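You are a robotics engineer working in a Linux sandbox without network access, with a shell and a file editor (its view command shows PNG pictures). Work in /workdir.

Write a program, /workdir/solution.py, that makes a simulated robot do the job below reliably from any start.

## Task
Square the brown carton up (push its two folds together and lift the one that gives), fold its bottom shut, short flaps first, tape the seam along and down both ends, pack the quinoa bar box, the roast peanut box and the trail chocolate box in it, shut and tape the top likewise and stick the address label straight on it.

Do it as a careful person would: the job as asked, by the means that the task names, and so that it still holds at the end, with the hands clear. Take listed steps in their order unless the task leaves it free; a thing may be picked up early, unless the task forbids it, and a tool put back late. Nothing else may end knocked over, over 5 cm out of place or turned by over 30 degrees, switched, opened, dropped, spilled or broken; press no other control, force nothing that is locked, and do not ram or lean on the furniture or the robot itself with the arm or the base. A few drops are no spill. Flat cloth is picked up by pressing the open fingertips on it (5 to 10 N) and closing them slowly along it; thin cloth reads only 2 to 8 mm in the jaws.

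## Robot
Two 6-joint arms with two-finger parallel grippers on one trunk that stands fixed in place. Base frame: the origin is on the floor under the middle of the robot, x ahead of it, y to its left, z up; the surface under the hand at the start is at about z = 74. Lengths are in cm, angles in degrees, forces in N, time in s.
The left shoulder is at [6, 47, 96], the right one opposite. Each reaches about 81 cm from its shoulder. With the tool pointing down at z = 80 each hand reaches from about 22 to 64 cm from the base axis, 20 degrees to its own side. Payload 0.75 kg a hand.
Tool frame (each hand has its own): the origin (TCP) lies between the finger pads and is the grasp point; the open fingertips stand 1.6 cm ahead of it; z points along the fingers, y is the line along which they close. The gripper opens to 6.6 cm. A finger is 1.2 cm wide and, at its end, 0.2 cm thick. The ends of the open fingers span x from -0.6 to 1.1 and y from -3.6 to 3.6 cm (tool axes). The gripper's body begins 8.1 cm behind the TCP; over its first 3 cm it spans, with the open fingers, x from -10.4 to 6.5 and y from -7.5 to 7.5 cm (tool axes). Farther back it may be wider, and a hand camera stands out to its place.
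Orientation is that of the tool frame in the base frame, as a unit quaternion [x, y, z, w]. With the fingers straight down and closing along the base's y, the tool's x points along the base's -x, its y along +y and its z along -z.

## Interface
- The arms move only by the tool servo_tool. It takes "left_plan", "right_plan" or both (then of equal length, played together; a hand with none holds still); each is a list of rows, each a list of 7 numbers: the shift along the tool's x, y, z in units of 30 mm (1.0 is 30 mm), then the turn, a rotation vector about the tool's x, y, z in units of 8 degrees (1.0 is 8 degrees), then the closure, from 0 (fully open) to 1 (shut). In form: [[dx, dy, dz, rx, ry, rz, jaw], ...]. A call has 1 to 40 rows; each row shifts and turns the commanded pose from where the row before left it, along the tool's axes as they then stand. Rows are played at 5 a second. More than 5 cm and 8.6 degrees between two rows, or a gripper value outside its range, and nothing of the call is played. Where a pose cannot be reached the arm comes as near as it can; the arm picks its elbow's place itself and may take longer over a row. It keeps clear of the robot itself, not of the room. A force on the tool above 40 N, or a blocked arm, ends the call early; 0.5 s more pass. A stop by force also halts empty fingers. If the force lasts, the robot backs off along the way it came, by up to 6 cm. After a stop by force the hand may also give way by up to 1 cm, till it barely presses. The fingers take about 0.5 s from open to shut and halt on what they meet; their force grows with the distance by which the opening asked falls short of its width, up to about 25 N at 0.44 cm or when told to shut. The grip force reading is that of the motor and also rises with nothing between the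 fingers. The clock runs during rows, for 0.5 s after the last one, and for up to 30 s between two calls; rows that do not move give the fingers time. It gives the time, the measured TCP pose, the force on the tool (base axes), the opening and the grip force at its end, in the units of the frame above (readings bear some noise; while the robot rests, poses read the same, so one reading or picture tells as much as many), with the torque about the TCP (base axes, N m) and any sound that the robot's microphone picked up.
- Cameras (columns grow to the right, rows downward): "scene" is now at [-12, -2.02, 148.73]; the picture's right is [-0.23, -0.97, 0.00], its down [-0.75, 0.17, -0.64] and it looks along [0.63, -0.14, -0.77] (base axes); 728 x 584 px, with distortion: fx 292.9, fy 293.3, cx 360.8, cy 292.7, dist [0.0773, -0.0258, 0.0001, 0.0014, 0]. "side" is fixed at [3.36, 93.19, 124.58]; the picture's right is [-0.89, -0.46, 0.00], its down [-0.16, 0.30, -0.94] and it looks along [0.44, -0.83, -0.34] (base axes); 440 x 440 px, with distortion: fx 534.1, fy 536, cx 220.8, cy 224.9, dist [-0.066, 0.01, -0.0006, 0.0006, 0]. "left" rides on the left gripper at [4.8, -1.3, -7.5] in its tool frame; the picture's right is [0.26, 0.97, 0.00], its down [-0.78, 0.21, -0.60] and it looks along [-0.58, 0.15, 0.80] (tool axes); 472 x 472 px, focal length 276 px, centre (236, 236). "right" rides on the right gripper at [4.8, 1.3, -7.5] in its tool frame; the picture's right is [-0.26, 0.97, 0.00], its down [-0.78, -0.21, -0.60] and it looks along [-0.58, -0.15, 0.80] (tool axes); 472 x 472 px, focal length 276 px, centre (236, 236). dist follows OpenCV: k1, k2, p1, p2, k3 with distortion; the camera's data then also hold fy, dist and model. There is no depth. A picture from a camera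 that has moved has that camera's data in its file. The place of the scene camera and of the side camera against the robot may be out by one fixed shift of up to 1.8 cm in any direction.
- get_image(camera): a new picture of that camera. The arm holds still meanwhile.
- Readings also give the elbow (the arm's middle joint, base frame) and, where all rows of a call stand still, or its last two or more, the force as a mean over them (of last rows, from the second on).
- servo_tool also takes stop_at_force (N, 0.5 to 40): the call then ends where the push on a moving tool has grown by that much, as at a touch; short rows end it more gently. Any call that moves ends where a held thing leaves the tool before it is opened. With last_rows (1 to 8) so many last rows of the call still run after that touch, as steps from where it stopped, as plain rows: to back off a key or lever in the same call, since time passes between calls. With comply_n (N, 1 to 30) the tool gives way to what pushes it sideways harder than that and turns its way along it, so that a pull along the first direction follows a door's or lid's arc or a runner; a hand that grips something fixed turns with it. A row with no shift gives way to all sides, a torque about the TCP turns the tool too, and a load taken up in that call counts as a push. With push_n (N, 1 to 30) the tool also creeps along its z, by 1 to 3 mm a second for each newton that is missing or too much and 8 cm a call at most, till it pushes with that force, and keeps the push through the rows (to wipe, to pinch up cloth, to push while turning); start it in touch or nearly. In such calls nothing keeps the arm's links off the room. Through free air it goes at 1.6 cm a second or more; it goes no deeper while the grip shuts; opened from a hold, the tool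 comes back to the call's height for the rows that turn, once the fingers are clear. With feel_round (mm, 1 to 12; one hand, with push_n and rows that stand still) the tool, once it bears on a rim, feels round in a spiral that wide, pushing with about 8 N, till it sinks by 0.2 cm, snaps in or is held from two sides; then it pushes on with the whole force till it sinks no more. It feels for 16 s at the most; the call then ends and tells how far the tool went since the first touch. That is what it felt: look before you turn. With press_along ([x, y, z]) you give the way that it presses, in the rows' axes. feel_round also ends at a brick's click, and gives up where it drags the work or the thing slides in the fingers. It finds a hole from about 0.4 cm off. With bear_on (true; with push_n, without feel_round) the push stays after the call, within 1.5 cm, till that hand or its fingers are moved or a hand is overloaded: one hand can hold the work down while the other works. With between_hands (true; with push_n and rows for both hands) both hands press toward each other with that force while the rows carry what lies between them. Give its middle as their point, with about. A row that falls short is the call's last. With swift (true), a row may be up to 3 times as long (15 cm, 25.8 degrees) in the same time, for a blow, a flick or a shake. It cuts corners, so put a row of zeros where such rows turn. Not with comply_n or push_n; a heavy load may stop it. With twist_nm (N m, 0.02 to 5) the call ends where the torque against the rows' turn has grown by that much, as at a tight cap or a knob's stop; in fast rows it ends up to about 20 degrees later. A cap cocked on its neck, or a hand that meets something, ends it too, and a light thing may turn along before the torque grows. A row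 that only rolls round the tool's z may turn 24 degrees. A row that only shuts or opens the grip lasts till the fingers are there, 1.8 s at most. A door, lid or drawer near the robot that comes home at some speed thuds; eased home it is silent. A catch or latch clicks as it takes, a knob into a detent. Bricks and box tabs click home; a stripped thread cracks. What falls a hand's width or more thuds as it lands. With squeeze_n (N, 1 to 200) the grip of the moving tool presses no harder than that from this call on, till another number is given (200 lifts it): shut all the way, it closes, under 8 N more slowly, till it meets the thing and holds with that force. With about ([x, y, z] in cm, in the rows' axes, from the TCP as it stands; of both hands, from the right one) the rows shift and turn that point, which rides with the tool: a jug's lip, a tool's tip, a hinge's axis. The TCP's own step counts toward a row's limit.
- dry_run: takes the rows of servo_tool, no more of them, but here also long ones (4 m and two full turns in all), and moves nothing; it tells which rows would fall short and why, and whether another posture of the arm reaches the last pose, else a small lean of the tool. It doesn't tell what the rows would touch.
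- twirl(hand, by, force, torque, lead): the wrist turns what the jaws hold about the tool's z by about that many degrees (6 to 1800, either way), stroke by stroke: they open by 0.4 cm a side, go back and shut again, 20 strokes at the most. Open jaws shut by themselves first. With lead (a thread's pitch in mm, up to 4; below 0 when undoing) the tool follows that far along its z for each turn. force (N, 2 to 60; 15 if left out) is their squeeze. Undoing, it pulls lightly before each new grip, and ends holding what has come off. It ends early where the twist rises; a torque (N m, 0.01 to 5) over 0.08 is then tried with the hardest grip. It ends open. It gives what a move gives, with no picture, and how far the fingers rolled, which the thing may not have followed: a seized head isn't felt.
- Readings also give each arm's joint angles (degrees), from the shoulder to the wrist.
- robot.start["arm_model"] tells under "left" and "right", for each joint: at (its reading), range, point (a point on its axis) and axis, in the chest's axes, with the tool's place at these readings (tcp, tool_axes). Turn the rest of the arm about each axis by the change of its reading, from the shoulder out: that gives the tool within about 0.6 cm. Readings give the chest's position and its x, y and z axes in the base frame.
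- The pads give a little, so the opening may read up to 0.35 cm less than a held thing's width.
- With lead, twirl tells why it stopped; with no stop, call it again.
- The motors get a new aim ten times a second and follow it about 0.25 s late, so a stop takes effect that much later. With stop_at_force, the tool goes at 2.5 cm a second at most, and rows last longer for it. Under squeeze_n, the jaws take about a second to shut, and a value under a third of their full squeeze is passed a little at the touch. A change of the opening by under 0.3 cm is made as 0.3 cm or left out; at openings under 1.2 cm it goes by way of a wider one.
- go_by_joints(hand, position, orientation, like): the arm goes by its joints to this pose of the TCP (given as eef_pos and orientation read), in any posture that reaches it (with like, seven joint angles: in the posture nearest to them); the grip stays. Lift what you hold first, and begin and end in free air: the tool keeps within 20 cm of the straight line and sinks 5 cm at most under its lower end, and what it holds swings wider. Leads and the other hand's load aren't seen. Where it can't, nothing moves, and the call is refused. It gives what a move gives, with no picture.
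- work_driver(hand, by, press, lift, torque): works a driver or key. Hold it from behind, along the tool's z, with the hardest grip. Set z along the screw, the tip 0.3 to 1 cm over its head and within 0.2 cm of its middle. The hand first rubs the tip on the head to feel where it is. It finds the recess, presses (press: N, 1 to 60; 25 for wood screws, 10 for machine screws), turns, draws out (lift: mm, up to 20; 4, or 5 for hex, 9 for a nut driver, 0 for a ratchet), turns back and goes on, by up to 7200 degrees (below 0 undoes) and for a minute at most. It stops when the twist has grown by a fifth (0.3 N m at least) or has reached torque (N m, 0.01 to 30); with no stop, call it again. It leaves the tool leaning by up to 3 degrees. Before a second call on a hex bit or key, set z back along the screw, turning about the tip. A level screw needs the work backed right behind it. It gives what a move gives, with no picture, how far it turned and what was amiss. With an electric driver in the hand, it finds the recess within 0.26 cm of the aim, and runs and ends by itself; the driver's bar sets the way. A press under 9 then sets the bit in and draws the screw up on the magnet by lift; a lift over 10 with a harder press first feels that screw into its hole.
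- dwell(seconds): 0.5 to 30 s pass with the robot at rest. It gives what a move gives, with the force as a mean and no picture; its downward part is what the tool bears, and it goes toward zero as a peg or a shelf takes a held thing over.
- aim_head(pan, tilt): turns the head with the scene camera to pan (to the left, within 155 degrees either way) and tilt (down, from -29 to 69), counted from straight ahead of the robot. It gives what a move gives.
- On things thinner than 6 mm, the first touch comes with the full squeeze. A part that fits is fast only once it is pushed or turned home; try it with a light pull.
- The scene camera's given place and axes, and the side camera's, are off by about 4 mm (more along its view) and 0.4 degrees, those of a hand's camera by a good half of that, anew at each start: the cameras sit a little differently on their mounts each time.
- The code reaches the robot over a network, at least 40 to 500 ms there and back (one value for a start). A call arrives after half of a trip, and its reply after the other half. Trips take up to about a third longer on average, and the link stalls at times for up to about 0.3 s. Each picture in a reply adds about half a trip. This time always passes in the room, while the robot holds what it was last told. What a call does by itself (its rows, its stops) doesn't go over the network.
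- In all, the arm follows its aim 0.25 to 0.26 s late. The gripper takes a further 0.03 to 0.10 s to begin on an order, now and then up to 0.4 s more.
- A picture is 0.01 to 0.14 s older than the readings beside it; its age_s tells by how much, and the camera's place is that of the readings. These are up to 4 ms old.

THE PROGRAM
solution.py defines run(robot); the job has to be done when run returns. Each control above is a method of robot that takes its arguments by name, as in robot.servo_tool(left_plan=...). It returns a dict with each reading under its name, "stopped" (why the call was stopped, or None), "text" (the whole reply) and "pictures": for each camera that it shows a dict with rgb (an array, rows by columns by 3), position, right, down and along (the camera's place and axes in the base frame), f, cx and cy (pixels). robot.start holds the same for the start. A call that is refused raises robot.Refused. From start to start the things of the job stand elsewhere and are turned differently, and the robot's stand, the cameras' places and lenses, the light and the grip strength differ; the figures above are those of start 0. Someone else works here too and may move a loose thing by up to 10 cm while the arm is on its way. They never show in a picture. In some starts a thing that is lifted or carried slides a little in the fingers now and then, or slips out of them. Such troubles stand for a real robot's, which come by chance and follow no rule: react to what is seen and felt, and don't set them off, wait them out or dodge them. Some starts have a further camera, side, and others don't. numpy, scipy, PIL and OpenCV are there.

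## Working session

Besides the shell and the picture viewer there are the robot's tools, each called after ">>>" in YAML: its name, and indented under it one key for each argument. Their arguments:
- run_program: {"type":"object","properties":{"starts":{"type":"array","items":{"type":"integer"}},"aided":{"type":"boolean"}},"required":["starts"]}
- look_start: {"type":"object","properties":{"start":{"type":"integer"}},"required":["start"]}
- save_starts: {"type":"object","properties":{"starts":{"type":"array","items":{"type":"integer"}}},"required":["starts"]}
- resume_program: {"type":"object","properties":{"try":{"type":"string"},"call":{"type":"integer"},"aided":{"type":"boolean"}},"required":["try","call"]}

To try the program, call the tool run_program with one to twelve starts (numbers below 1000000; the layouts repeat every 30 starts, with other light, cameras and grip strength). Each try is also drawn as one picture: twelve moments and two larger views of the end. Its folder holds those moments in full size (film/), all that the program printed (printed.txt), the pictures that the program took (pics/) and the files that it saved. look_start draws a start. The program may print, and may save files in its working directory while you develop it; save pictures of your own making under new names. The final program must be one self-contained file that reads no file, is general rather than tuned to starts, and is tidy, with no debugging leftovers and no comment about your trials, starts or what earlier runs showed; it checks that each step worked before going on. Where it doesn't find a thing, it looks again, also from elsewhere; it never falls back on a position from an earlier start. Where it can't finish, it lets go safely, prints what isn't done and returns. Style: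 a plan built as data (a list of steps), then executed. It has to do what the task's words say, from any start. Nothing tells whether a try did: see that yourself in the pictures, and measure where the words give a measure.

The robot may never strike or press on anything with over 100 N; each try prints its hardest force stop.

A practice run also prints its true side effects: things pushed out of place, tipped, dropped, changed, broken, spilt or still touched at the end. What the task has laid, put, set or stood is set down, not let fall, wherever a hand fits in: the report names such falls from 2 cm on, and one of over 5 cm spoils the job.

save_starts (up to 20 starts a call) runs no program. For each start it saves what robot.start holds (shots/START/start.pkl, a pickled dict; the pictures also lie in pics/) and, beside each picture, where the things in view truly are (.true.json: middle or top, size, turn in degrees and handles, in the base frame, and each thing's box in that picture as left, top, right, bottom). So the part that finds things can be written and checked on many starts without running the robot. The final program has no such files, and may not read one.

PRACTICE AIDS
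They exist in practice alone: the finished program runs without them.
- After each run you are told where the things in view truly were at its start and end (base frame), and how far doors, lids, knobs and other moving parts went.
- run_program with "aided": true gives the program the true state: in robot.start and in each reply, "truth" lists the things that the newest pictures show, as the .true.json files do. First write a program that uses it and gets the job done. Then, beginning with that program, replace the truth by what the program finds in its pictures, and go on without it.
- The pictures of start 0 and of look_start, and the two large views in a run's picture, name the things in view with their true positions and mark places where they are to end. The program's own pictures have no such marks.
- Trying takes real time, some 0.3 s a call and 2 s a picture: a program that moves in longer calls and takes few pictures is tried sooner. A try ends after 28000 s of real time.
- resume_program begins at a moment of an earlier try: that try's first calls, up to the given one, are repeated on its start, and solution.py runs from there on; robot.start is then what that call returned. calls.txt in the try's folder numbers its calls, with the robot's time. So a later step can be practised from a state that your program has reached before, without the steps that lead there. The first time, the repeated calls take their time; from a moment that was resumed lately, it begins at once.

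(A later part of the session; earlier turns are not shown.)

View /workdir/tmp/m0.png

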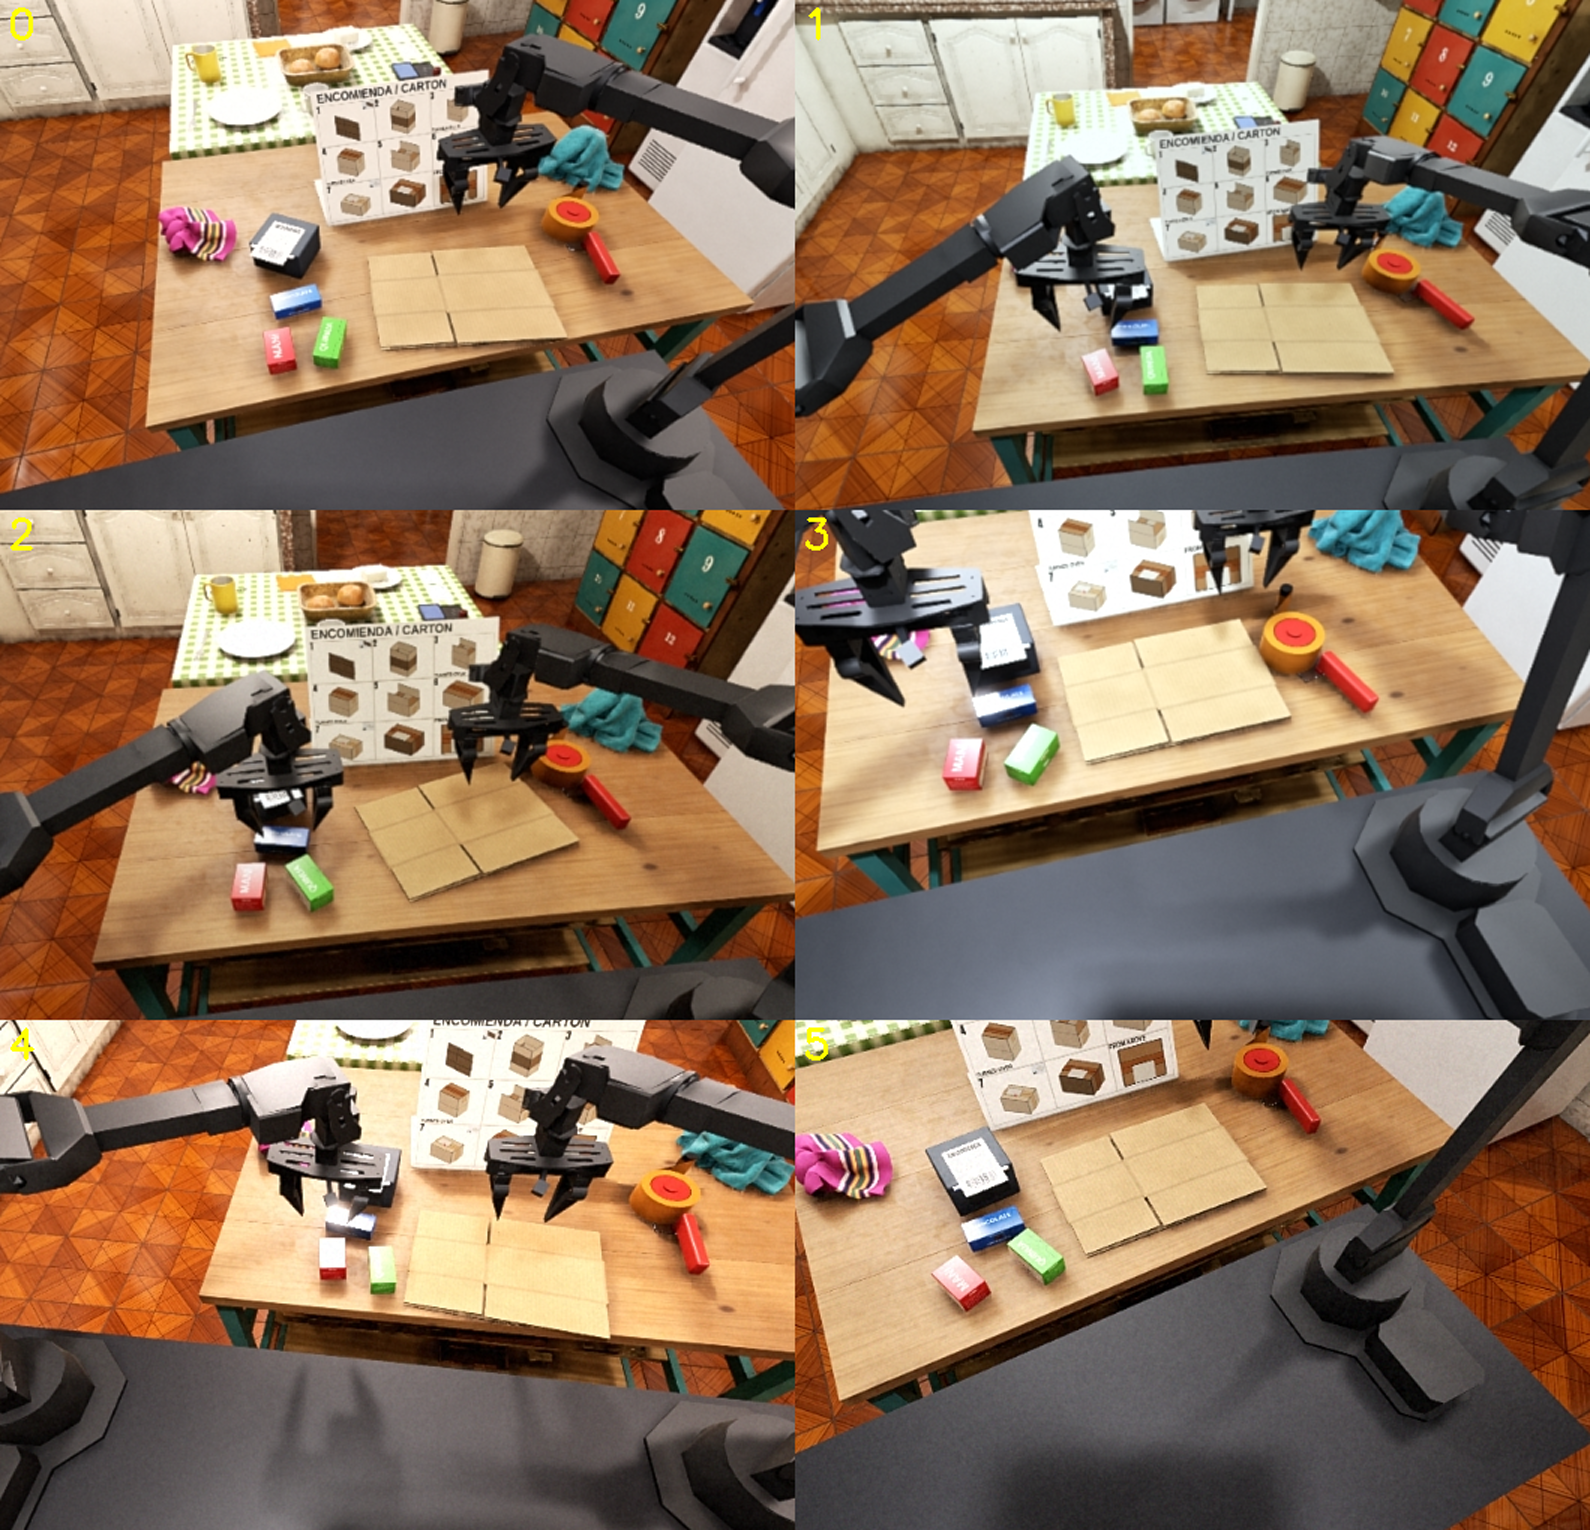

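View /workdir/tmp/m1.png

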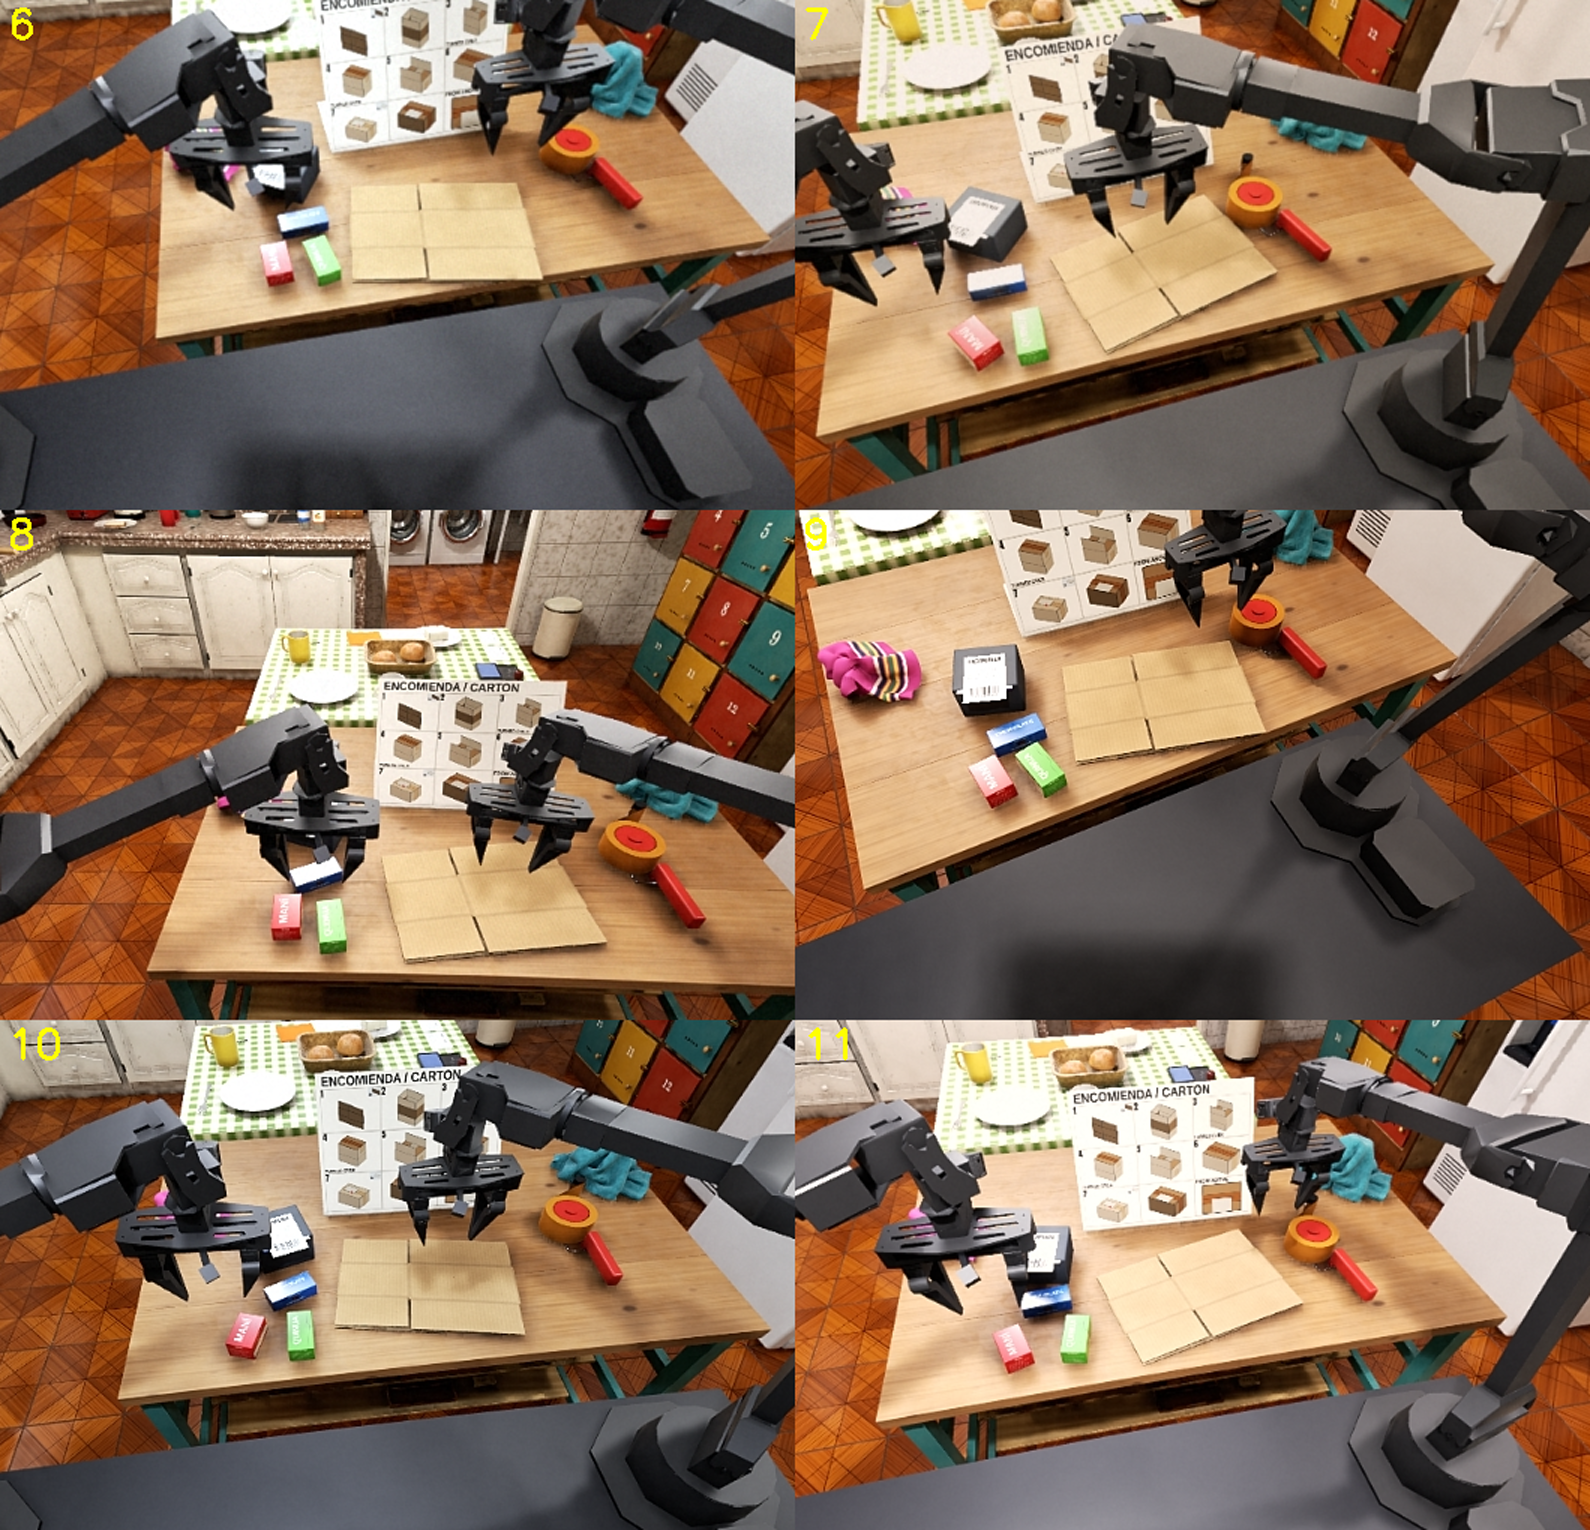

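```bash
cd /workdir; python3 - <<'E'
import json,glob
seen={}
for f in sorted(glob.glob('shots/*/pics/*.true.json')):
    for t in json.load(open(f))['things']:
        seen.setdefault(t['name'],[]).append((f,t))
for k,v in seen.items():
    print(k,len(v)); print('   ',v[0][0],v[0][1])
for f,t in seen['red tape gun']: print(f,t)
E
```

```text
brown carton 32
    shots/0/pics/000_left.true.json {'name': 'brown carton', 'centre': [43.7, -30.6, 74.2], 'size': [22.0, 10.1, 0.4], 'yaw': -99.0, 'tilt': 0, 'foot_top_z': [74.0, 74.3]}
quinoa bar box 48
    shots/0/pics/000_left.true.json {'name': 'quinoa bar box', 'centre': [35.8, -8.7, 75.9], 'size': [9.0, 4.8, 3.8], 'yaw': -24.0, 'tilt': 0, 'foot_top_z': [74.0, 77.8]}
brown carton inside 48
    shots/0/pics/000_left.true.json {'name': 'brown carton inside', 'top': [39.3, -29.9, 81.8], 'size': [20.8, 13.8], 'yaw': -99.0}
roast peanut box 48
    shots/0/pics/000_left.true.json {'name': 'roast peanut box', 'centre': [36.1, 1.1, 76.0], 'size': [7.5, 5.2, 4.0], 'yaw': 1.0, 'tilt': 0, 'foot_top_z': [74.0, 78.0]}
trail chocolate box 48
    shots/0/pics/000_left.true.json {'name': 'trail chocolate box', 'centre': [47.6, -3.7, 75.5], 'size': [10.0, 4.5, 3.0], 'yaw': -84.0, 'tilt': 0, 'foot_top_z': [74.0, 77.0]}
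address label 48
    shots/0/pics/000_left.true.json {'name': 'address label', 'centre': [59.8, -2.3, 81.5], 'size': [7.6, 11.4, 0.0], 'yaw': -124.0, 'tilt': 0, 'foot_top_z': [81.4, 81.6]}
brown carton left bottom flap 48
    shots/0/pics/000_left.true.json {'name': 'brown carton left bottom flap', 'centre': [35.9, -25.8, 74.8], 'handles': [[32.6, -27.7, 74.9]], 'moves': 'turns', 'axis': [-0.15, -0.99, 0.03], 'pivot': [39.7, -26.4, 74.8], 'now': 0.0, 'shut_open': [90.0, 0.0]}
brown carton front bottom flap 48
    shots/0/pics/000_left.true.json {'name': 'brown carton front bottom flap', 'centre': [35.0, -29.2, 74.2], 'handles': [[32.6, -25.2, 74.2]], 'moves': 'turns', 'axis': [0.15, 0.99, 0.0], 'pivot': [38.7, -29.8, 74.2], 'now': 0.0, 'shut_open': [90.0, 0.0]}
brown carton left wall 48
    shots/0/pics/000_left.true.json {'name': 'brown carton left wall', 'centre': [44.3, -27.1, 74.8], 'moves': 'turns', 'axis': [-0.99, 0.15, 0.0], 'pivot': [43.1, -34.5, 74.9], 'now': 2.0, 'shut_open': [90.0, 0.0]}
brown carton back bottom flap 48
    shots/0/pics/000_left.true.json {'name': 'brown carton back bottom flap', 'centre': [32.7, -44.0, 75.1], 'handles': [[29.2, -47.1, 75.1]], 'moves': 'turns', 'axis': [-0.15, -0.99, 0.0], 'pivot': [36.4, -44.6, 75.1], 'now': 0.0, 'shut_open': [90.0, 0.0]}
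brown carton back wall 48
    shots/0/pics/000_left.true.json {'name': 'brown carton back wall', 'centre': [41.4, -45.4, 75.1], 'moves': 'turns', 'axis': [-0.99, 0.15, 0.0], 'pivot': [39.7, -56.2, 74.9], 'now': 178.0, 'shut_open': [90.0, 0.0]}
brown carton left top flap 44
    shots/0/pics/000_left.true.json {'name': 'brown carton left top flap', 'centre': [52.7, -28.4, 74.8], 'handles': [[55.6, -28.9, 74.8]], 'moves': 'turns', 'axis': [0.15, 0.99, -0.03], 'pivot': [48.9, -27.8, 74.8], 'now': 0.0, 'shut_open': [90.0, 0.0]}
brown carton front top flap 48
    shots/0/pics/000_left.true.json {'name': 'brown carton front top flap', 'centre': [52.5, -31.9, 74.2], 'handles': [[55.5, -32.4, 74.2]], 'moves': 'turns', 'axis': [-0.15, -0.99, 0.0], 'pivot': [48.7, -31.3, 74.2], 'now': 0.0, 'shut_open': [90.0, 0.0]}
brown carton back top flap 44
    shots/0/pics/000_left.true.json {'name': 'brown carton back top flap', 'centre': [50.2, -46.7, 75.1], 'handles': [[53.2, -47.2, 75.1]], 'moves': 'turns', 'axis': [0.15, 0.99, 0.0], 'pivot': [46.4, -46.2, 75.1], 'now': 0.0, 'shut_open': [90.0, 0.0]}
brown carton right bottom flap 32
    shots/1/pics/000_left.true.json {'name': 'brown carton right bottom flap', 'centre': [40.5, -49.0, 74.4], 'handles': [[37.8, -46.3, 74.4]], 'moves': 'turns', 'axis': [0.11, 0.99, -0.03], 'pivot': [44.3, -49.4, 74.4], 'now': -0.0, 'shut_open': [90.0, 0.0]}
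red tape gun 20
    shots/1/pics/000_left.true.json {'name': 'red tape gun', 'centre': [58.7, -69.9, 76.9], 'size': [30.7, 12.5, 5.8], 'yaw': 14.0, 'tilt': 0, 'foot_top_z': [74.0, 79.8], 'handles': [[50.1, -73.9, 76.9]]}
brown carton right wall 20
    shots/11/pics/000_left.true.json {'name': 'brown carton right wall', 'centre': [53.4, -37.2, 74.4], 'moves': 'turns', 'axis': [-0.97, -0.23, 0.0], 'pivot': [51.7, -29.9, 74.3], 'now': 2.0, 'shut_open': [90.0, 0.0]}
brown carton right top flap 8
    shots/11/pics/000_left.true.json {'name': 'brown carton right top flap', 'centre': [61.7, -35.2, 74.4], 'handles': [[64.6, -34.5, 74.4]], 'moves': 'turns', 'axis': [0.23, -0.97, 0.03], 'pivot': [58.0, -36.1, 74.4], 'now': -0.0, 'shut_open': [90.0, 0.0]}
label feeder 8
    shots/6/pics/000_left.true.json {'name': 'label feeder', 'centre': [61.7, -2.0, 77.7], 'size': [12.0, 11.8, 7.5], 'yaw': -120.0, 'tilt': 0, 'foot_top_z': [74.0, 81.5], 'box': [153, 225, 241, 310]}
shots/1/pics/000_left.true.json {'name': 'red tape gun', 'centre': [58.7, -69.9, 76.9], 'size': [30.7, 12.5, 5.8], 'yaw': 14.0, 'tilt': 0, 'foot_top_z': [74.0, 79.8], 'handles': [[50.1, -73.9, 76.9]]}
shots/1/pics/000_right.true.json {'name': 'red tape gun', 'centre': [58.7, -69.9, 76.9], 'size': [30.7, 12.5, 5.8], 'yaw': 14.0, 'tilt': 0, 'foot_top_z': [74.0, 79.8], 'handles': [[50.1, -73.9, 76.9]], 'box': [0, 249, 95, 340]}
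shots/1/pics/000_scene.true.json {'name': 'red tape gun', 'centre': [58.7, -69.9, 76.9], 'size': [30.7, 12.5, 5.8], 'yaw': 14.0, 'tilt': 0, 'foot_top_z': [74.0, 79.8], 'handles': [[50.1, -73.9, 76.9]], 'box': [508, 252, 583, 320]}
shots/1/pics/000_side.true.json {'name': 'red tape gun', 'centre': [58.7, -69.9, 76.9], 'size': [30.7, 12.5, 5.8], 'yaw': 14.0, 'tilt': 0, 'foot_top_z': [74.0, 79.8], 'handles': [[50.1, -73.9, 76.9]], 'box': [288, 196, 400, 236]}
shots/11/pics/000_left.true.json {'name': 'red tape gun', 'centre': [55.4, -56.6, 76.9], 'size': [30.7, 12.5, 5.8], 'yaw': 6.0, 'tilt': 0, 'foot_top_z': [74.0, 79.8], 'handles': [[46.3, -59.3, 76.9]]}
shots/11/pics/000_right.true.json {'name': 'red tape gun', 'centre': [55.4, -56.6, 76.9], 'size': [30.7, 12.5, 5.8], 'yaw': 6.0, 'tilt': 0, 'foot_top_z': [74.0, 79.8], 'handles': [[46.3, -59.3, 76.9]], 'box': [0, 93, 171, 273]}
shots/11/pics/000_scene.true.json {'name': 'red tape gun', 'centre': [55.4, -56.6, 76.9], 'size': [30.7, 12.5, 5.8], 'yaw': 6.0, 'tilt': 0, 'foot_top_z': [74.0, 79.8], 'handles': [[46.3, -59.3, 76.9]], 'box': [455, 216, 519, 287]}
shots/11/pics/000_side.true.json {'name': 'red tape gun', 'centre': [55.4, -56.6, 76.9], 'size': [30.7, 12.5, 5.8], 'yaw': 6.0, 'tilt': 0, 'foot_top_z': [74.0, 79.8], 'handles': [[46.3, -59.3, 76.9]], 'box': [293, 300, 432, 391]}
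shots/3/pics/000_left.true.json {'name': 'red tape gun', 'centre': [51.3, -49.6, 76.9], 'size': [30.7, 12.5, 5.8], 'yaw': 15.0, 'tilt': 0, 'foot_top_z': [74.0, 79.8], 'handles': [[42.7, -53.8, 76.9]]}
shots/3/pics/000_right.true.json {'name': 'red tape gun', 'centre': [51.3, -49.6, 76.9], 'size': [30.7, 12.5, 5.8], 'yaw': 15.0, 'tilt': 0, 'foot_top_z': [74.0, 79.8], 'handles': [[42.7, -53.8, 76.9]], 'box': [0, 78, 176, 299]}
shots/3/pics/000_scene.true.json {'name': 'red tape gun', 'centre': [51.3, -49.6, 76.9], 'size': [30.7, 12.5, 5.8], 'yaw': 15.0, 'tilt': 0, 'foot_top_z': [74.0, 79.8], 'handles': [[42.7, -53.8, 76.9]], 'box': [439, 148, 521, 236]}
shots/3/pics/000_side.true.json {'name': 'red tape gun', 'centre': [51.3, -49.6, 76.9], 'size': [30.7, 12.5, 5.8], 'yaw': 15.0, 'tilt': 0, 'foot_top_z': [74.0, 79.8], 'handles': [[42.7, -53.8, 76.9]], 'box': [254, 192, 383, 237]}
shots/5/pics/000_left.true.json {'name': 'red tape gun', 'centre': [56.2, -69.1, 76.9], 'size': [30.7, 12.5, 5.8], 'yaw': -6.0, 'tilt': 0, 'foot_top_z': [74.0, 79.8], 'handles': [[46.7, -69.8, 76.9]]}
shots/5/pics/000_right.true.json {'name': 'red tape gun', 'centre': [56.2, -69.1, 76.9], 'size': [30.7, 12.5, 5.8], 'yaw': -6.0, 'tilt': 0, 'foot_top_z': [74.0, 79.8], 'handles': [[46.7, -69.8, 76.9]], 'box': [60, 155, 176, 312]}
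shots/5/pics/000_scene.true.json {'name': 'red tape gun', 'centre': [56.2, -69.1, 76.9], 'size': [30.7, 12.5, 5.8], 'yaw': -6.0, 'tilt': 0, 'foot_top_z': [74.0, 79.8], 'handles': [[46.7, -69.8, 76.9]], 'box': [421, 99, 482, 176]}
shots/5/pics/000_side.true.json {'name': 'red tape gun', 'centre': [56.2, -69.1, 76.9], 'size': [30.7, 12.5, 5.8], 'yaw': -6.0, 'tilt': 0, 'foot_top_z': [74.0, 79.8], 'handles': [[46.7, -69.8, 76.9]], 'box': [210, 45, 302, 112]}
shots/9/pics/000_left.true.json {'name': 'red tape gun', 'centre': [49.2, -62.9, 76.9], 'size': [30.7, 12.5, 5.8], 'yaw': 3.0, 'tilt': 0, 'foot_top_z': [74.0, 79.8], 'handles': [[39.9, -65.1, 76.9]]}
shots/9/pics/000_right.true.json {'name': 'red tape gun', 'centre': [49.2, -62.9, 76.9], 'size': [30.7, 12.5, 5.8], 'yaw': 3.0, 'tilt': 0, 'foot_top_z': [74.0, 79.8], 'handles': [[39.9, -65.1, 76.9]], 'box': [26, 156, 166, 297]}
shots/9/pics/000_scene.true.json {'name': 'red tape gun', 'centre': [49.2, -62.9, 76.9], 'size': [30.7, 12.5, 5.8], 'yaw': 3.0, 'tilt': 0, 'foot_top_z': [74.0, 79.8], 'handles': [[39.9, -65.1, 76.9]], 'box': [419, 139, 486, 214]}
shots/9/pics/000_side.true.json {'name': 'red tape gun', 'centre': [49.2, -62.9, 76.9], 'size': [30.7, 12.5, 5.8], 'yaw': 3.0, 'tilt': 0, 'foot_top_z': [74.0, 79.8], 'handles': [[39.9, -65.1, 76.9]], 'box': [384, 184, 426, 263]}
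```

>>> look_start:
  start: 3

```text
time_s: 0.0
left_eef_pos: [27.51, 8.88, 107.87]
left_orientation: [0.002, 1.0, 0.008, -0.003]
left_force: [-0.2, -0.3, 1.0]
left_torque: [-0.01, 0.02, 0.03]
left_opening: 6.6
left_finger_force: 0.1
left_joint angles: [60.6, 17.1, 0.0, 63.4, 0.0, 100.5, 60.3]
left_elbow: [13.09, 34.3, 122.9]
right_eef_pos: [48.06, -32.43, 97.78]
right_orientation: [-0.002, 1.0, -0.003, -0.009]
right_force: [0.0, 0.1, -0.5]
right_torque: [0.02, -0.01, -0.04]
right_opening: 6.6
right_finger_force: 0.0
right_joint angles: [19.1, 18.7, 0.0, 80.4, 0.0, 81.9, 18.9]
right_elbow: [20.4, -42.0, 122.5]
chest position: [0.01, -0.0, 96.01]
chest axes: [[1.0, 0.0, 0.0], [0.0, 1.0, 0.0], [0.0, 0.0, 1.0]]
head pan, tilt: [-13.9, 58.3]
pictures: runs/002_start3/pics/000_scene.png, runs/002_start3/pics/000_right.png, runs/002_start3/pics/000_left.png, runs/002_start3/pics/000_side.png
```

View /workdir/shots/3/pics/000_right.png

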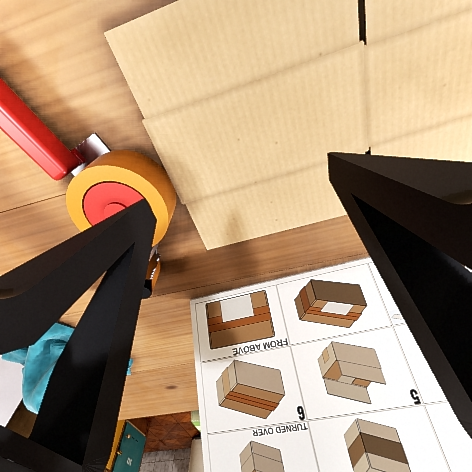

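View /workdir/shots/3/pics/000_side.png

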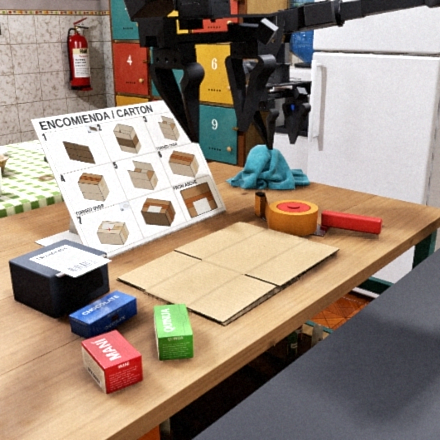

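```bash
mkdir -p /workdir/src /workdir/exp; cd /workdir; cat > exp/lib0.py <<'E'
import numpy as np, cv2, time
from scipy.spatial.transform import Rotation as Rot
np.set_printoptions(precision=2, suppress=True, linewidth=160)
def unit(v):
    v=np.asarray(v,float); return v/np.linalg.norm(v)
def frame(z,y=None,x=None):
    z=unit(z)
    if y is not None:
        y=np.asarray(y,float); y=unit(y-z*(y@z)); x=np.cross(y,z)
    else:
        x=np.asarray(x,float); x=unit(x-z*(x@z)); y=np.cross(z,x)
    return np.column_stack([x,y,z])
def rv(axis,deg): return Rot.from_rotvec(unit(axis)*np.radians(deg)).as_matrix()
DOWN=frame([0,0,-1],[0,1,0])
class Bot:
    def __init__(s,robot):
        s.r=robot; s.last=robot.start; s.cmd={}; s.jaw={}
        for h in('left','right'):
            s.cmd[h]=s.pose(h); s.jaw[h]=max(0,min(1,1-s.last[h+'_opening']/6.6))
    def pose(s,h):
        return np.array(s.last[h+'_eef_pos'],float),Rot.from_quat(s.last[h+'_orientation']).as_matrix()
    def rows(s,h,pts,step=3.0,ang=7.0,n=None):
        p,R=s.cmd[h]; out=[]; jaw=s.jaw[h]
        for (q,Q,j) in pts:
            q=p if q is None else np.asarray(q,float); Q=R if Q is None else Q; j=jaw if j is None else j
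            w=Rot.from_matrix(R.T@Q).as_rotvec()
            k=n or max(1,int(np.ceil(max(np.linalg.norm(q-p)/step,np.degrees(np.linalg.norm(w))/ang))))
            d=(q-p)/k
            for i in range(k):
                out.append(list(R.T@d/3)+list(np.degrees(w)/k/8)+[j])
                R=R@Rot.from_rotvec(w/k).as_matrix()
            p=q; R=Q; jaw=j
        s.cmd[h]=(p,R); s.jaw[h]=jaw
        return [[float(x) for x in r] for r in out]
    def show(s,h,tag=''):
        p,R=s.pose(h); c,C=s.cmd[h]; L=s.last
        print(tag,h[0],'t',L['time_s'],'p',p,'err',p-c,'rerr',np.degrees(Rot.from_matrix(R@C.T).as_rotvec()),'F',L[h+'_force'],'op',L[h+'_opening'],L[h+'_finger_force'],'q',L[h+'_joint angles'],L['stopped'] or '')
    def go(s,h,p=None,R=None,jaw=None,step=3.0,ang=7.0,tag='',**kw):
        rows=s.rows(h,[(p,R,jaw)],step,ang)
        for i in range(0,len(rows),40):
            s.last=s.r.servo_tool(**{h+'_plan':rows[i:i+40]},**kw)
            if s.last['stopped']: break
        s.show(h,tag)
        return s.last
    def pic(s,cam,name=None):
        r=s.r.get_image(camera=cam); p=r['pictures'][cam]
        if name: cv2.imwrite(name+'.png',p['rgb'][:,:,::-1])
        return p
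    def camera_at(s,h,eye,target,up=(0,0,1)):
        sg=1 if h=='left' else -1
        C=np.array([[0.26*sg,0.97,0],[-0.78,0.21*sg,-0.6],[-0.58,0.15*sg,0.8]]).T
        U,_,V=np.linalg.svd(C); C=U@V
        a=unit(np.array(target,float)-eye); d=-np.array(up,float); d=unit(d-a*(d@a)); W=np.column_stack([np.cross(d,a),d,a])
        R=W@C.T
        return np.array(eye,float)-R@np.array([4.8,-1.3*sg,-7.5]),R
E
cat > exp/e1.py <<'E'
def run(robot):
    b=Bot(robot)
    t=time.time()
    b.go('right',[48,-32,100],DOWN)
    print(b.last['text']); print(b.last.keys(), b.last.get('pictures',{}).keys())
    for i in range(3): b.go('right',tag='still')
    print('real',time.time()-t)
    b.go('right',[58,-24,96],rv([0,1,0],-10)@DOWN)
    b.pic('right','board1')
    b.go('right',[62,-30,90],rv([0,1,0],-10)@DOWN)
    b.pic('right','board2')
    b.go('right',[62,-18,90],rv([0,1,0],-10)@DOWN)
    b.pic('right','board3')
    b.go('right',[55,-48,100],DOWN)
    b.go('right',[52,-48,90],rv([0,1,0],20)@DOWN)
    b.pic('right','gun1')
    b.go('right',[60,-46,86],rv([0,1,0],20)@DOWN)
    b.pic('right','gun2')
    b.go('right',[60,-46,95],DOWN)
    b.go('right',[52,-42,82],rv([0,0,1],-70)@DOWN)
    b.pic('right','gun3')
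    b.go('right',[60,-42,82],rv([0,0,1],-90)@DOWN)
    b.pic('right','gun4')
    b.go('right',[60,-42,95])
    b.go('right',[55,-56,95],rv([0,0,1],90)@DOWN)
    b.go('right',[57,-56,83],rv([0,0,1],90)@DOWN)
    b.pic('right','gun5')
    b.go('left',[50,8,100],DOWN)
    b.go('left',[55,5,87],DOWN)
    b.pic('left','label1')
    b.pic('side','side')
    r=robot.aim_head(pan=-10,tilt=45); print(r['text'])
    b.pic('scene','scene')
    print('real',time.time()-t)
E
cat exp/lib0.py exp/e1.py > solution.py
```

```text
(no output)
```

>>> run_program:
  starts: [3]
  aided: true

```text
start 3: the program ran to its end; ended at 33 s after 30 calls; force stops 0; side effects: none; picture: runs/003_start3/film.png
truly, at the start (base frame, cm): brown carton middle [51.4, -16.3, 74.2], turned -88.0 degrees; quinoa bar box middle [41.2, 2.2, 75.9], turned -38.0 degrees; brown carton inside top [46.9, -16.4, 81.8], turned -88.0 degrees; roast peanut box middle [41.7, 12.8, 76.0], turned -13.0 degrees; trail chocolate box middle [53.0, 5.4, 75.5], turned -83.0 degrees; address label middle [62.7, 4.5, 81.5], turned -84.0 degrees; brown carton back wall middle [51.9, -31.2, 75.1], turned to 178.0 degrees (shut 90.0, open 0.0); brown carton back bottom flap middle [43.0, -31.5, 75.1], turned to 0.0 degrees (shut 90.0, open 0.0); brown carton right bottom flap middle [43.5, -35.0, 74.4], turned to -0.0 degrees (shut 90.0, open 0.0); brown carton back top flap middle [60.7, -31.0, 75.1], turned to 0.0 degrees (shut 90.0, open 0.0); red tape gun middle [51.3, -49.6, 76.9], turned 15.0 degrees; brown carton front bottom flap middle [42.5, -16.5, 74.2], turned to 0.0 degrees (shut 90.0, open 0.0); brown carton left wall middle [51.3, -12.8, 74.8], turned to 2.0 degrees (shut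 90.0, open 0.0); brown carton left bottom flap middle [42.8, -13.0, 74.8], turned to 0.0 degrees (shut 90.0, open 0.0); brown carton front top flap middle [60.3, -16.0, 74.2], turned to 0.0 degrees (shut 90.0, open 0.0); brown carton left top flap middle [59.8, -12.5, 74.8], turned to 0.0 degrees (shut 90.0, open 0.0)
truly, at the end (base frame, cm): brown carton middle [51.4, -16.3, 74.2], turned -88.0 degrees; quinoa bar box middle [41.2, 2.2, 75.9], turned -38.0 degrees; brown carton inside top [46.9, -16.4, 81.8], turned -88.0 degrees; roast peanut box middle [41.7, 12.8, 76.0], turned -13.0 degrees; trail chocolate box middle [53.0, 5.4, 75.5], turned -83.0 degrees; address label middle [62.7, 4.5, 81.5], turned -84.0 degrees; red tape gun middle [51.3, -49.6, 76.9], turned 15.0 degrees; label feeder middle [65.3, 4.8, 77.7], turned -84.0 degrees; brown carton left wall middle [51.3, -12.8, 74.8], turned to 2.0 degrees (shut 90.0, open 0.0); brown carton right bottom flap middle [43.5, -35.0, 74.4], turned to -0.0 degrees (shut 90.0, open 0.0); brown carton left bottom flap middle [42.8, -13.0, 74.8], turned to 0.0 degrees (shut 90.0, open 0.0); brown carton back wall middle [51.9, -31.2, 75.1], turned to 178.0 degrees (shut 90.0, open 0.0); brown carton back top flap middle [60.7, -31.0, 75.1], turned to 0.0 degrees (shut 90.0, open 0.0); brown carton left top flap middle [59.8, -12.5, 74.8], turned to 0.0 degrees (shut 90.0, open 0.0); brown carton back bottom flap middle [43.0, -31.5, 75.1], turned to 0.0 degrees (shut 90.0, open 0.0); brown carton front bottom flap middle [42.5, -16.5, 74.2], turned to 0.0 degrees (shut 90.0, open 0.0)
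truly, parts that move: brown carton back wall turns from 90 (shut) to 0 (open) degrees: 178 at the start, 178 to 178 on the way, 178 at the end; brown carton back bottom flap turns from 90 (shut) to 0 (open) degrees: 0 at the start, 0 to 0 on the way, 0 at the end; brown carton right bottom flap turns from 90 (shut) to 0 (open) degrees: -0 at the start, -0 to -0 on the way, -0 at the end; brown carton back top flap turns from 90 (shut) to 0 (open) degrees: 0 at the start, 0 to 0 on the way, 0 at the end; brown carton front bottom flap turns from 90 (shut) to 0 (open) degrees: 0 at the start, 0 to 0 on the way, 0 at the end; brown carton left wall turns from 90 (shut) to 0 (open) degrees: 2 at the start, 2 to 2 on the way, 2 at the end; brown carton left bottom flap turns from 90 (shut) to 0 (open) degrees: 0 at the start, 0 to 0 on the way, 0 at the end; brown carton front top flap turns from 90 (shut) to 0 (open) degrees: 0 at the start, 0 to 0 on the way, 0 at the end
4.1, -4.7, 92.9, 26.4] 
 r t 10.6 p [ 54.83 -50.23  98.6 ] err [-0.17 -2.23 -1.4 ] rerr [ 0.57  1.38 -0.34] F [0.9, 0.1, -2.8] op 6.6 0.0 q [-4.0, 28.3, 0.0, 63.7, 0.5, 89.5, -3.7] 
 r t 11.9 p [ 51.94 -49.99  90.28] err [-0.06 -1.99  0.28] rerr [ 0.45 -0.55 -0.08] F [-4.5, 0.2, -0.4] op 6.6 0.1 q [-3.4, 38.7, 0.0, 64.0, -0.7, 96.7, -3.4] 
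 r t 13.4 p [ 58.9  -48.32  86.48] err [-1.1  -2.32  0.48] rerr [ 0.32  0.04 -0.17] F [-4.6, -0.3, 0.1] op 6.6 0.1 q [-1.4, 67.2, 0.0, 16.8, -0.1, 116.1, -1.4] 
 r t 14.8 p [ 58.9  -48.15  94.42] err [-1.1  -2.15 -0.58] rerr [0.34 1.26 0.11] F [8.0, 0.5, 1.5] op 6.6 0.0 q [-1.4, 38.7, 0.0, 53.8, 0.3, 88.8, -1.5] 
 r t 17.6 p [ 50.82 -44.21  81.86] err [-1.18 -2.21 -0.14] rerr [ 0.27  0.79 -0.05] F [5.8, 0.5, -1.5] op 6.6 0.0 q [3.5, 30.7, 0.0, 93.6, 0.3, 56.5, 73.3] 
 r t 18.8 p [ 58.69 -44.04  82.57] err [-1.31 -2.04  0.57] rerr [ 0.16 -0.32  0.32] F [-6.2, 0.1, -0.3] op 6.6 0.1 q [3.1, 43.1, 0.0, 69.0, 0.3, 67.6, 92.7] 
 r t 20.5 p [ 58.71 -44.17  93.95] err [-1.29 -2.17 -1.05] rerr [0.24 1.38 0.16] F [0.8, -0.8, -2.2] op 6.6 0.0 q [3.0, 38.4, 0.0, 55.2, 0.3, 87.8, 92.7] 
 r t 26.3 p [ 53.97 -58.13  94.44] err [-1.03 -2.13 -0.56] rerr [ 0.81  0.97 -0.32] F [7.2, -1.3, -0.1] op 6.6 0.0 q [-13.3, 29.7, 0.0, 69.3, 0.5, 82.2, -103.1] 
 r t 27.8 p [ 56.06 -58.26  84.  ] err [-0.94 -2.26  1.  ] rerr [ 0.41 -0.57 -0.32] F [1.5, -0.5, 1.4] op 6.6 0.0 q [-12.9, 39.0, 0.0, 73.7, 0.5, 66.9, -102.8] 
 l t 30.0 p [ 44.44   8.02 102.58] err [-5.56  0.02  2.58] rerr [-0.57 -0.57  0.23] F [0.3, -0.5, 1.1] op 6.6 0.0 q [45.4, 51.7, 0.0, 13.4, 0.1, 114.1, 45.6] 
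 l t 31.2 p [46.81  6.77 94.77] err [-8.19  1.77  7.77] rerr [0.57 0.57 0.23] F [-1.9, 2.1, 0.6] op 6.6 0.0 q [44.6, 59.7, 0.0, 13.2, 0.1, 107.9, 44.8] 
time_s: 32.6
left_eef_pos: [46.86, 6.71, 94.97]
left_orientation: [-0.002, 1.0, 0.003, -0.003]
left_force: [-1.5, 1.0, 1.7]
left_torque: [-0.04, -0.1, 0.0]
left_opening: 6.6
left_finger_force: 0.0
left_joint angles: [44.6, 59.8, 0.0, 12.8, 0.1, 107.9, 44.8]
left_elbow: [26.61, 26.72, 106.0]
right_eef_pos: [56.08, -58.25, 83.96]
right_orientation: [-0.705, 0.709, -0.001, 0.006]
right_force: [0.9, 0.3, 1.9]
right_torque: [0.04, 0.09, 0.0]
right_opening: 6.6
right_finger_force: 0.0
right_joint angles: [-12.8, 39.1, 0.0, 73.7, 0.5, 66.8, -102.8]
right_elbow: [28.89, -52.22, 115.5]
chest position: [0.01, -0.0, 96.01]
chest axes: [[1.0, 0.0, 0.0], [0.0, 1.0, 0.0], [0.0, 0.0, 1.0]]
head pan, tilt: [-10.0, 45.1]
real 30.617517948150635
```

```bash
cd /workdir/runs/003_start3; ls . pics film; cat calls.txt | head -40; head -45 printed.txt
```

```text
.:
board1.png
board2.png
board3.png
calls.txt
film
film.png
gun1.png
gun2.png
gun3.png
gun4.png
gun5.png
label1.png
pics
printed.txt
scene.png
side.png
solution.py

film:
00_0s.png
01_6s.png
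02_6s.png
03_12s.png
04_18s.png
05_18s.png
06_26s.png
07_26s.png
08_31s.png
09_33s.png
10_33s.png
11_33s.png

pics:
000_left.json
000_left.png
000_right.json
000_right.png
000_scene.json
000_scene.png
000_side.json
000_side.png
006_right.json
006_right.png
009_right.json
009_right.png
011_right.json
011_right.png
015_right.json
015_right.png
017_right.json
017_right.png
021_right.json
021_right.png
023_right.json
023_right.png
028_right.json
028_right.png
031_left.json
031_left.png
032_side.json
032_side.png
035_scene.json
035_scene.png
1 0.8 s servo_tool
2 1.6 s servo_tool
3 2.3 s servo_tool
4 3.1 s servo_tool
5 4.6 s servo_tool
6 4.7 s get_image
7 6.1 s servo_tool
8 6.2 s get_image
9 7.6 s servo_tool
10 7.7 s get_image
11 10.6 s servo_tool
12 11.9 s servo_tool
13 12.0 s get_image
14 13.4 s servo_tool
15 13.5 s get_image
16 14.8 s servo_tool
17 17.6 s servo_tool
18 17.6 s get_image
19 18.8 s servo_tool
20 18.9 s get_image
21 20.5 s servo_tool
22 26.3 s servo_tool
23 27.8 s servo_tool
24 27.9 s get_image
25 30.0 s servo_tool
26 31.2 s servo_tool
27 31.2 s get_image
28 31.4 s get_image
29 32.6 s aim_head
30 32.7 s get_image
 r t 0.8 p [ 47.9  -32.08  98.91] err [-0.1  -0.08 -1.09] rerr [-0.57  1.38  0.23] F [1.1, 0.6, -3.2] op 6.6 0.0 q [19.7, 18.6, 0.0, 78.5, -0.2, 84.4, 19.5] 
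time_s: 0.8
left_eef_pos: [27.51, 8.87, 107.87]
left_orientation: [0.002, 1.0, 0.008, -0.003]
left_force: [0.6, -2.2, 1.1]
left_torque: [0.12, 0.05, -0.04]
left_opening: 6.6
left_finger_force: 0.0
left_joint angles: [60.6, 17.1, 0.0, 63.4, 0.0, 100.5, 60.3]
left_elbow: [13.09, 34.3, 122.9]
right_eef_pos: [47.9, -32.08, 98.91]
right_orientation: [-0.002, 1.0, -0.005, -0.012]
right_force: [1.1, 0.6, -3.2]
right_torque: [0.04, -0.09, -0.02]
right_opening: 6.6
right_finger_force: 0.0
right_joint angles: [19.7, 18.6, 0.0, 78.5, -0.2, 84.4, 19.5]
right_elbow: [20.3, -41.92, 122.51]
right joints allow a turn about the tool's z of: [150.0, -190.0]
chest position: [0.01, -0.0, 96.01]
chest axes: [[1.0, 0.0, 0.0], [0.0, 1.0, 0.0], [0.0, 0.0, 1.0]]
head pan, tilt: [-13.9, 58.3]
dict_keys(['stopped', 'text', 'time_s', 'left_eef_pos', 'left_orientation', 'left_force', 'left_torque', 'left_opening', 'left_finger_force', 'left_joint angles', 'left_elbow', 'right_eef_pos', 'right_orientation', 'right_force', 'right_torque', 'right_opening', 'right_finger_force', 'right_joint angles', 'right_elbow', "right joints allow a turn about the tool's z of", 'chest position', 'chest axes', 'head pan, tilt', 'truth', 'pictures']) dict_keys([])
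still r t 1.6 p [ 47.89 -32.09  98.94] err [-0.11 -0.09 -1.06] rerr [-0.69  1.38  0.23] F [0.1, 0.4, -2.1] op 6.6 0.1 q [19.7, 18.5, 0.0, 78.4, -0.2, 84.5, 19.5] 
still r t 2.3 p [ 47.89 -32.09  98.94] err [-0.11 -0.09 -1.06] rerr [-0.69  1.38  0.23] F [-0.4, -0.5, -2.0] op 6.6 0.1 q [19.7, 18.5, 0.0, 78.4, -0.2, 84.5, 19.5] 
still r t 3.1 p [ 47.89 -32.09  98.94] err [-0.11 -0.09 -1.06] rerr [-0.69  1.38  0.23] F [0.1, -0.7, -3.0] op 6.6 0.0 q [19.7, 18.5, 0.0, 78.4, -0.2, 84.5, 19.5] 
real 2.355119466781616
 r t 4.6 p [ 57.79 -24.08  96.1 ] err [-0.21 -0.08  0.1 ] rerr [ 0.01  0.24 -0.11] F [-5.8, -3.1, -1.0] op 6.6 0.1 q [25.3, 39.1, 0.0, 50.4, -4.2, 81.7, 25.7] 
 r t 6.1 p [ 62.03 -30.21  90.28] err [ 0.03 -0.21  0.28] rerr [-0.21  0.13 -0.25] F [-3.2, -2.0, 0.2] op 6.6 0.0 q [17.8, 44.9, 0.0, 51.0, -3.3, 74.7, 18.6] 
 r t 7.6 p [ 61.84 -19.93  90.1 ] err [-0.16 -1.93  0.1 ] rerr [-0.14  0.02  0.33] F [-2.9, -0.3, 1.0] op 6.6 0.0 q [27.4, 64.2, 0.0, 14.1, -4.7, 92.9, 26.4] 
 r t 10.6 p [ 54.83 -50.23  98.6 ] err [-0.17 -2.23 -1.4 ] rerr [ 0.57  1.38 -0.34] F [0.9, 0.1, -2.8] op 6.6 0.0 q [-4.0, 28.3, 0.0, 63.7, 0.5, 89.5, -3.7] 
 r t 11.9 p [ 51.94 -49.99  90.28] err [-0.06 -1.99  0.28] rerr [ 0.45 -0.55 -0.08] F [-4.5, 0.2, -0.4] op 6.6 0.1 q [-3.4, 38.7, 0.0, 64.0, -0.7, 96.7, -3.4] 
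 r t 13.4 p [ 58.9  -48.32  86.48] err [-1.1  -2.32  0.48] rerr [ 0.32  0.04 -0.17] F [-4.6, -0.3, 0.1] op 6.6 0.1 q [-1.4, 67.2, 0.0, 16.8, -0.1, 116.1, -1.4] 
 r t 14.8 p [ 58.9  -48.15  94.42] err [-1.1  -2.15 -0.58] rerr [0.34 1.26 0.11] F [8.0, 0.5, 1.5] op 6.6 0.0 q [-1.4, 38.7, 0.0, 53.8, 0.3, 88.8, -1.5] 
 r t 17.6 p [ 50.82 -44.21  81.86] err [-1.18 -2.21 -0.14] rerr [ 0.27  0.79 -0.05] F [5.8, 0.5, -1.5] op 6.6 0.0 q [3.5, 30.7, 0.0, 93.6, 0.3, 56.5, 73.3] 
 r t 18.8 p [ 58.69 -44.04  82.57] err [-1.31 -2.04  0.57] rerr [ 0.16 -0.32  0.32] F [-6.2, 0.1, -0.3] op 6.6 0.1 q [3.1, 43.1, 0.0, 69.0, 0.3, 67.6, 92.7] 
 r t 20.5 p [ 58.71 -44.17  93.95] err [-1.29 -2.17 -1.05] rerr [0.24 1.38 0.16] F [0.8, -0.8, -2.2] op 6.6 0.0 q [3.0, 38.4, 0.0, 55.2, 0.3, 87.8, 92.7] 
 r t 26.3 p [ 53.97 -58.13  94.44] err [-1.03 -2.13 -0.56] rerr [ 0.81  0.97 -0.32] F [7.2, -1.3, -0.1] op 6.6 0.0 q [-13.3, 29.7, 0.0, 69.3, 0.5, 82.2, -103.1] 
 r t 27.8 p [ 56.06 -58.26  84.  ] err [-0.94 -2.26  1.  ] rerr [ 0.41 -0.57 -0.32] F [1.5, -0.5, 1.4] op 6.6 0.0 q [-12.9, 39.0, 0.0, 73.7, 0.5, 66.9, -102.8] 
 l t 30.0 p [ 44.44   8.02 102.58] err [-5.56  0.02  2.58] rerr [-0.57 -0.57  0.23] F [0.3, -0.5, 1.1] op 6.6 0.0 q [45.4, 51.7, 0.0, 13.4, 0.1, 114.1, 45.6] 
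 l t 31.2 p [46.81  6.77 94.77] err [-8.19  1.77  7.77] rerr [0.57 0.57 0.23] F [-1.9, 2.1, 0.6] op 6.6 0.0 q [44.6, 59.7, 0.0, 13.2, 0.1, 107.9, 44.8] 
time_s: 32.6
left_eef_pos: [46.86, 6.71, 94.97]
left_orientation: [-0.002, 1.0, 0.003, -0.003]
left_force: [-1.5, 1.0, 1.7]
```

```bash
cd /workdir; cat > tmp/tile.py <<'E'
import cv2,sys,numpy as np,os
# usage: tile.py out cols scale file[:rot][@x0,y0,x1,y1] ...
out,cols,sc=sys.argv[1],int(sys.argv[2]),float(sys.argv[3]); ims=[]
for a in sys.argv[4:]:
    crop=None; rot=0
    if '@' in a: a,c=a.split('@'); crop=[int(x) for x in c.split(',')]
    if ':' in a: a,r=a.split(':'); rot=int(r)
    im=cv2.imread(a)
    if im is None: print('missing',a); continue
    if crop: im=im[crop[1]:crop[3],crop[0]:crop[2]]
    im=np.ascontiguousarray(np.rot90(im,rot//90))
    im=cv2.resize(im,None,fx=sc,fy=sc,interpolation=cv2.INTER_CUBIC if sc>1 else cv2.INTER_AREA)
    cv2.putText(im,os.path.basename(a)[:-4],(3,14),0,0.5,(0,0,0),3); cv2.putText(im,os.path.basename(a)[:-4],(3,14),0,0.5,(0,255,255),1)
    ims.append(im)
H=max(i.shape[0] for i in ims); W=max(i.shape[1] for i in ims)
rows=(len(ims)+cols-1)//cols; g=np.zeros((H*rows,W*cols,3),np.uint8)
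for k,im in enumerate(ims): g[k//cols*H:k//cols*H+im.shape[0],k%cols*W:k%cols*W+im.shape[1]]=im
cv2.imwrite(out,g); print(g.shape)
E
cd runs/003_start3; python3 ../../tmp/tile.py ../../tmp/a.png 2 1.6 board1.png:180 board2.png:180; python3 ../../tmp/tile.py ../../tmp/b.png 3 1.1 gun1.png gun2.png gun3.png gun4.png gun5.png label1.png
```

```text
(755, 1510, 3)
(1038, 1557, 3)
```

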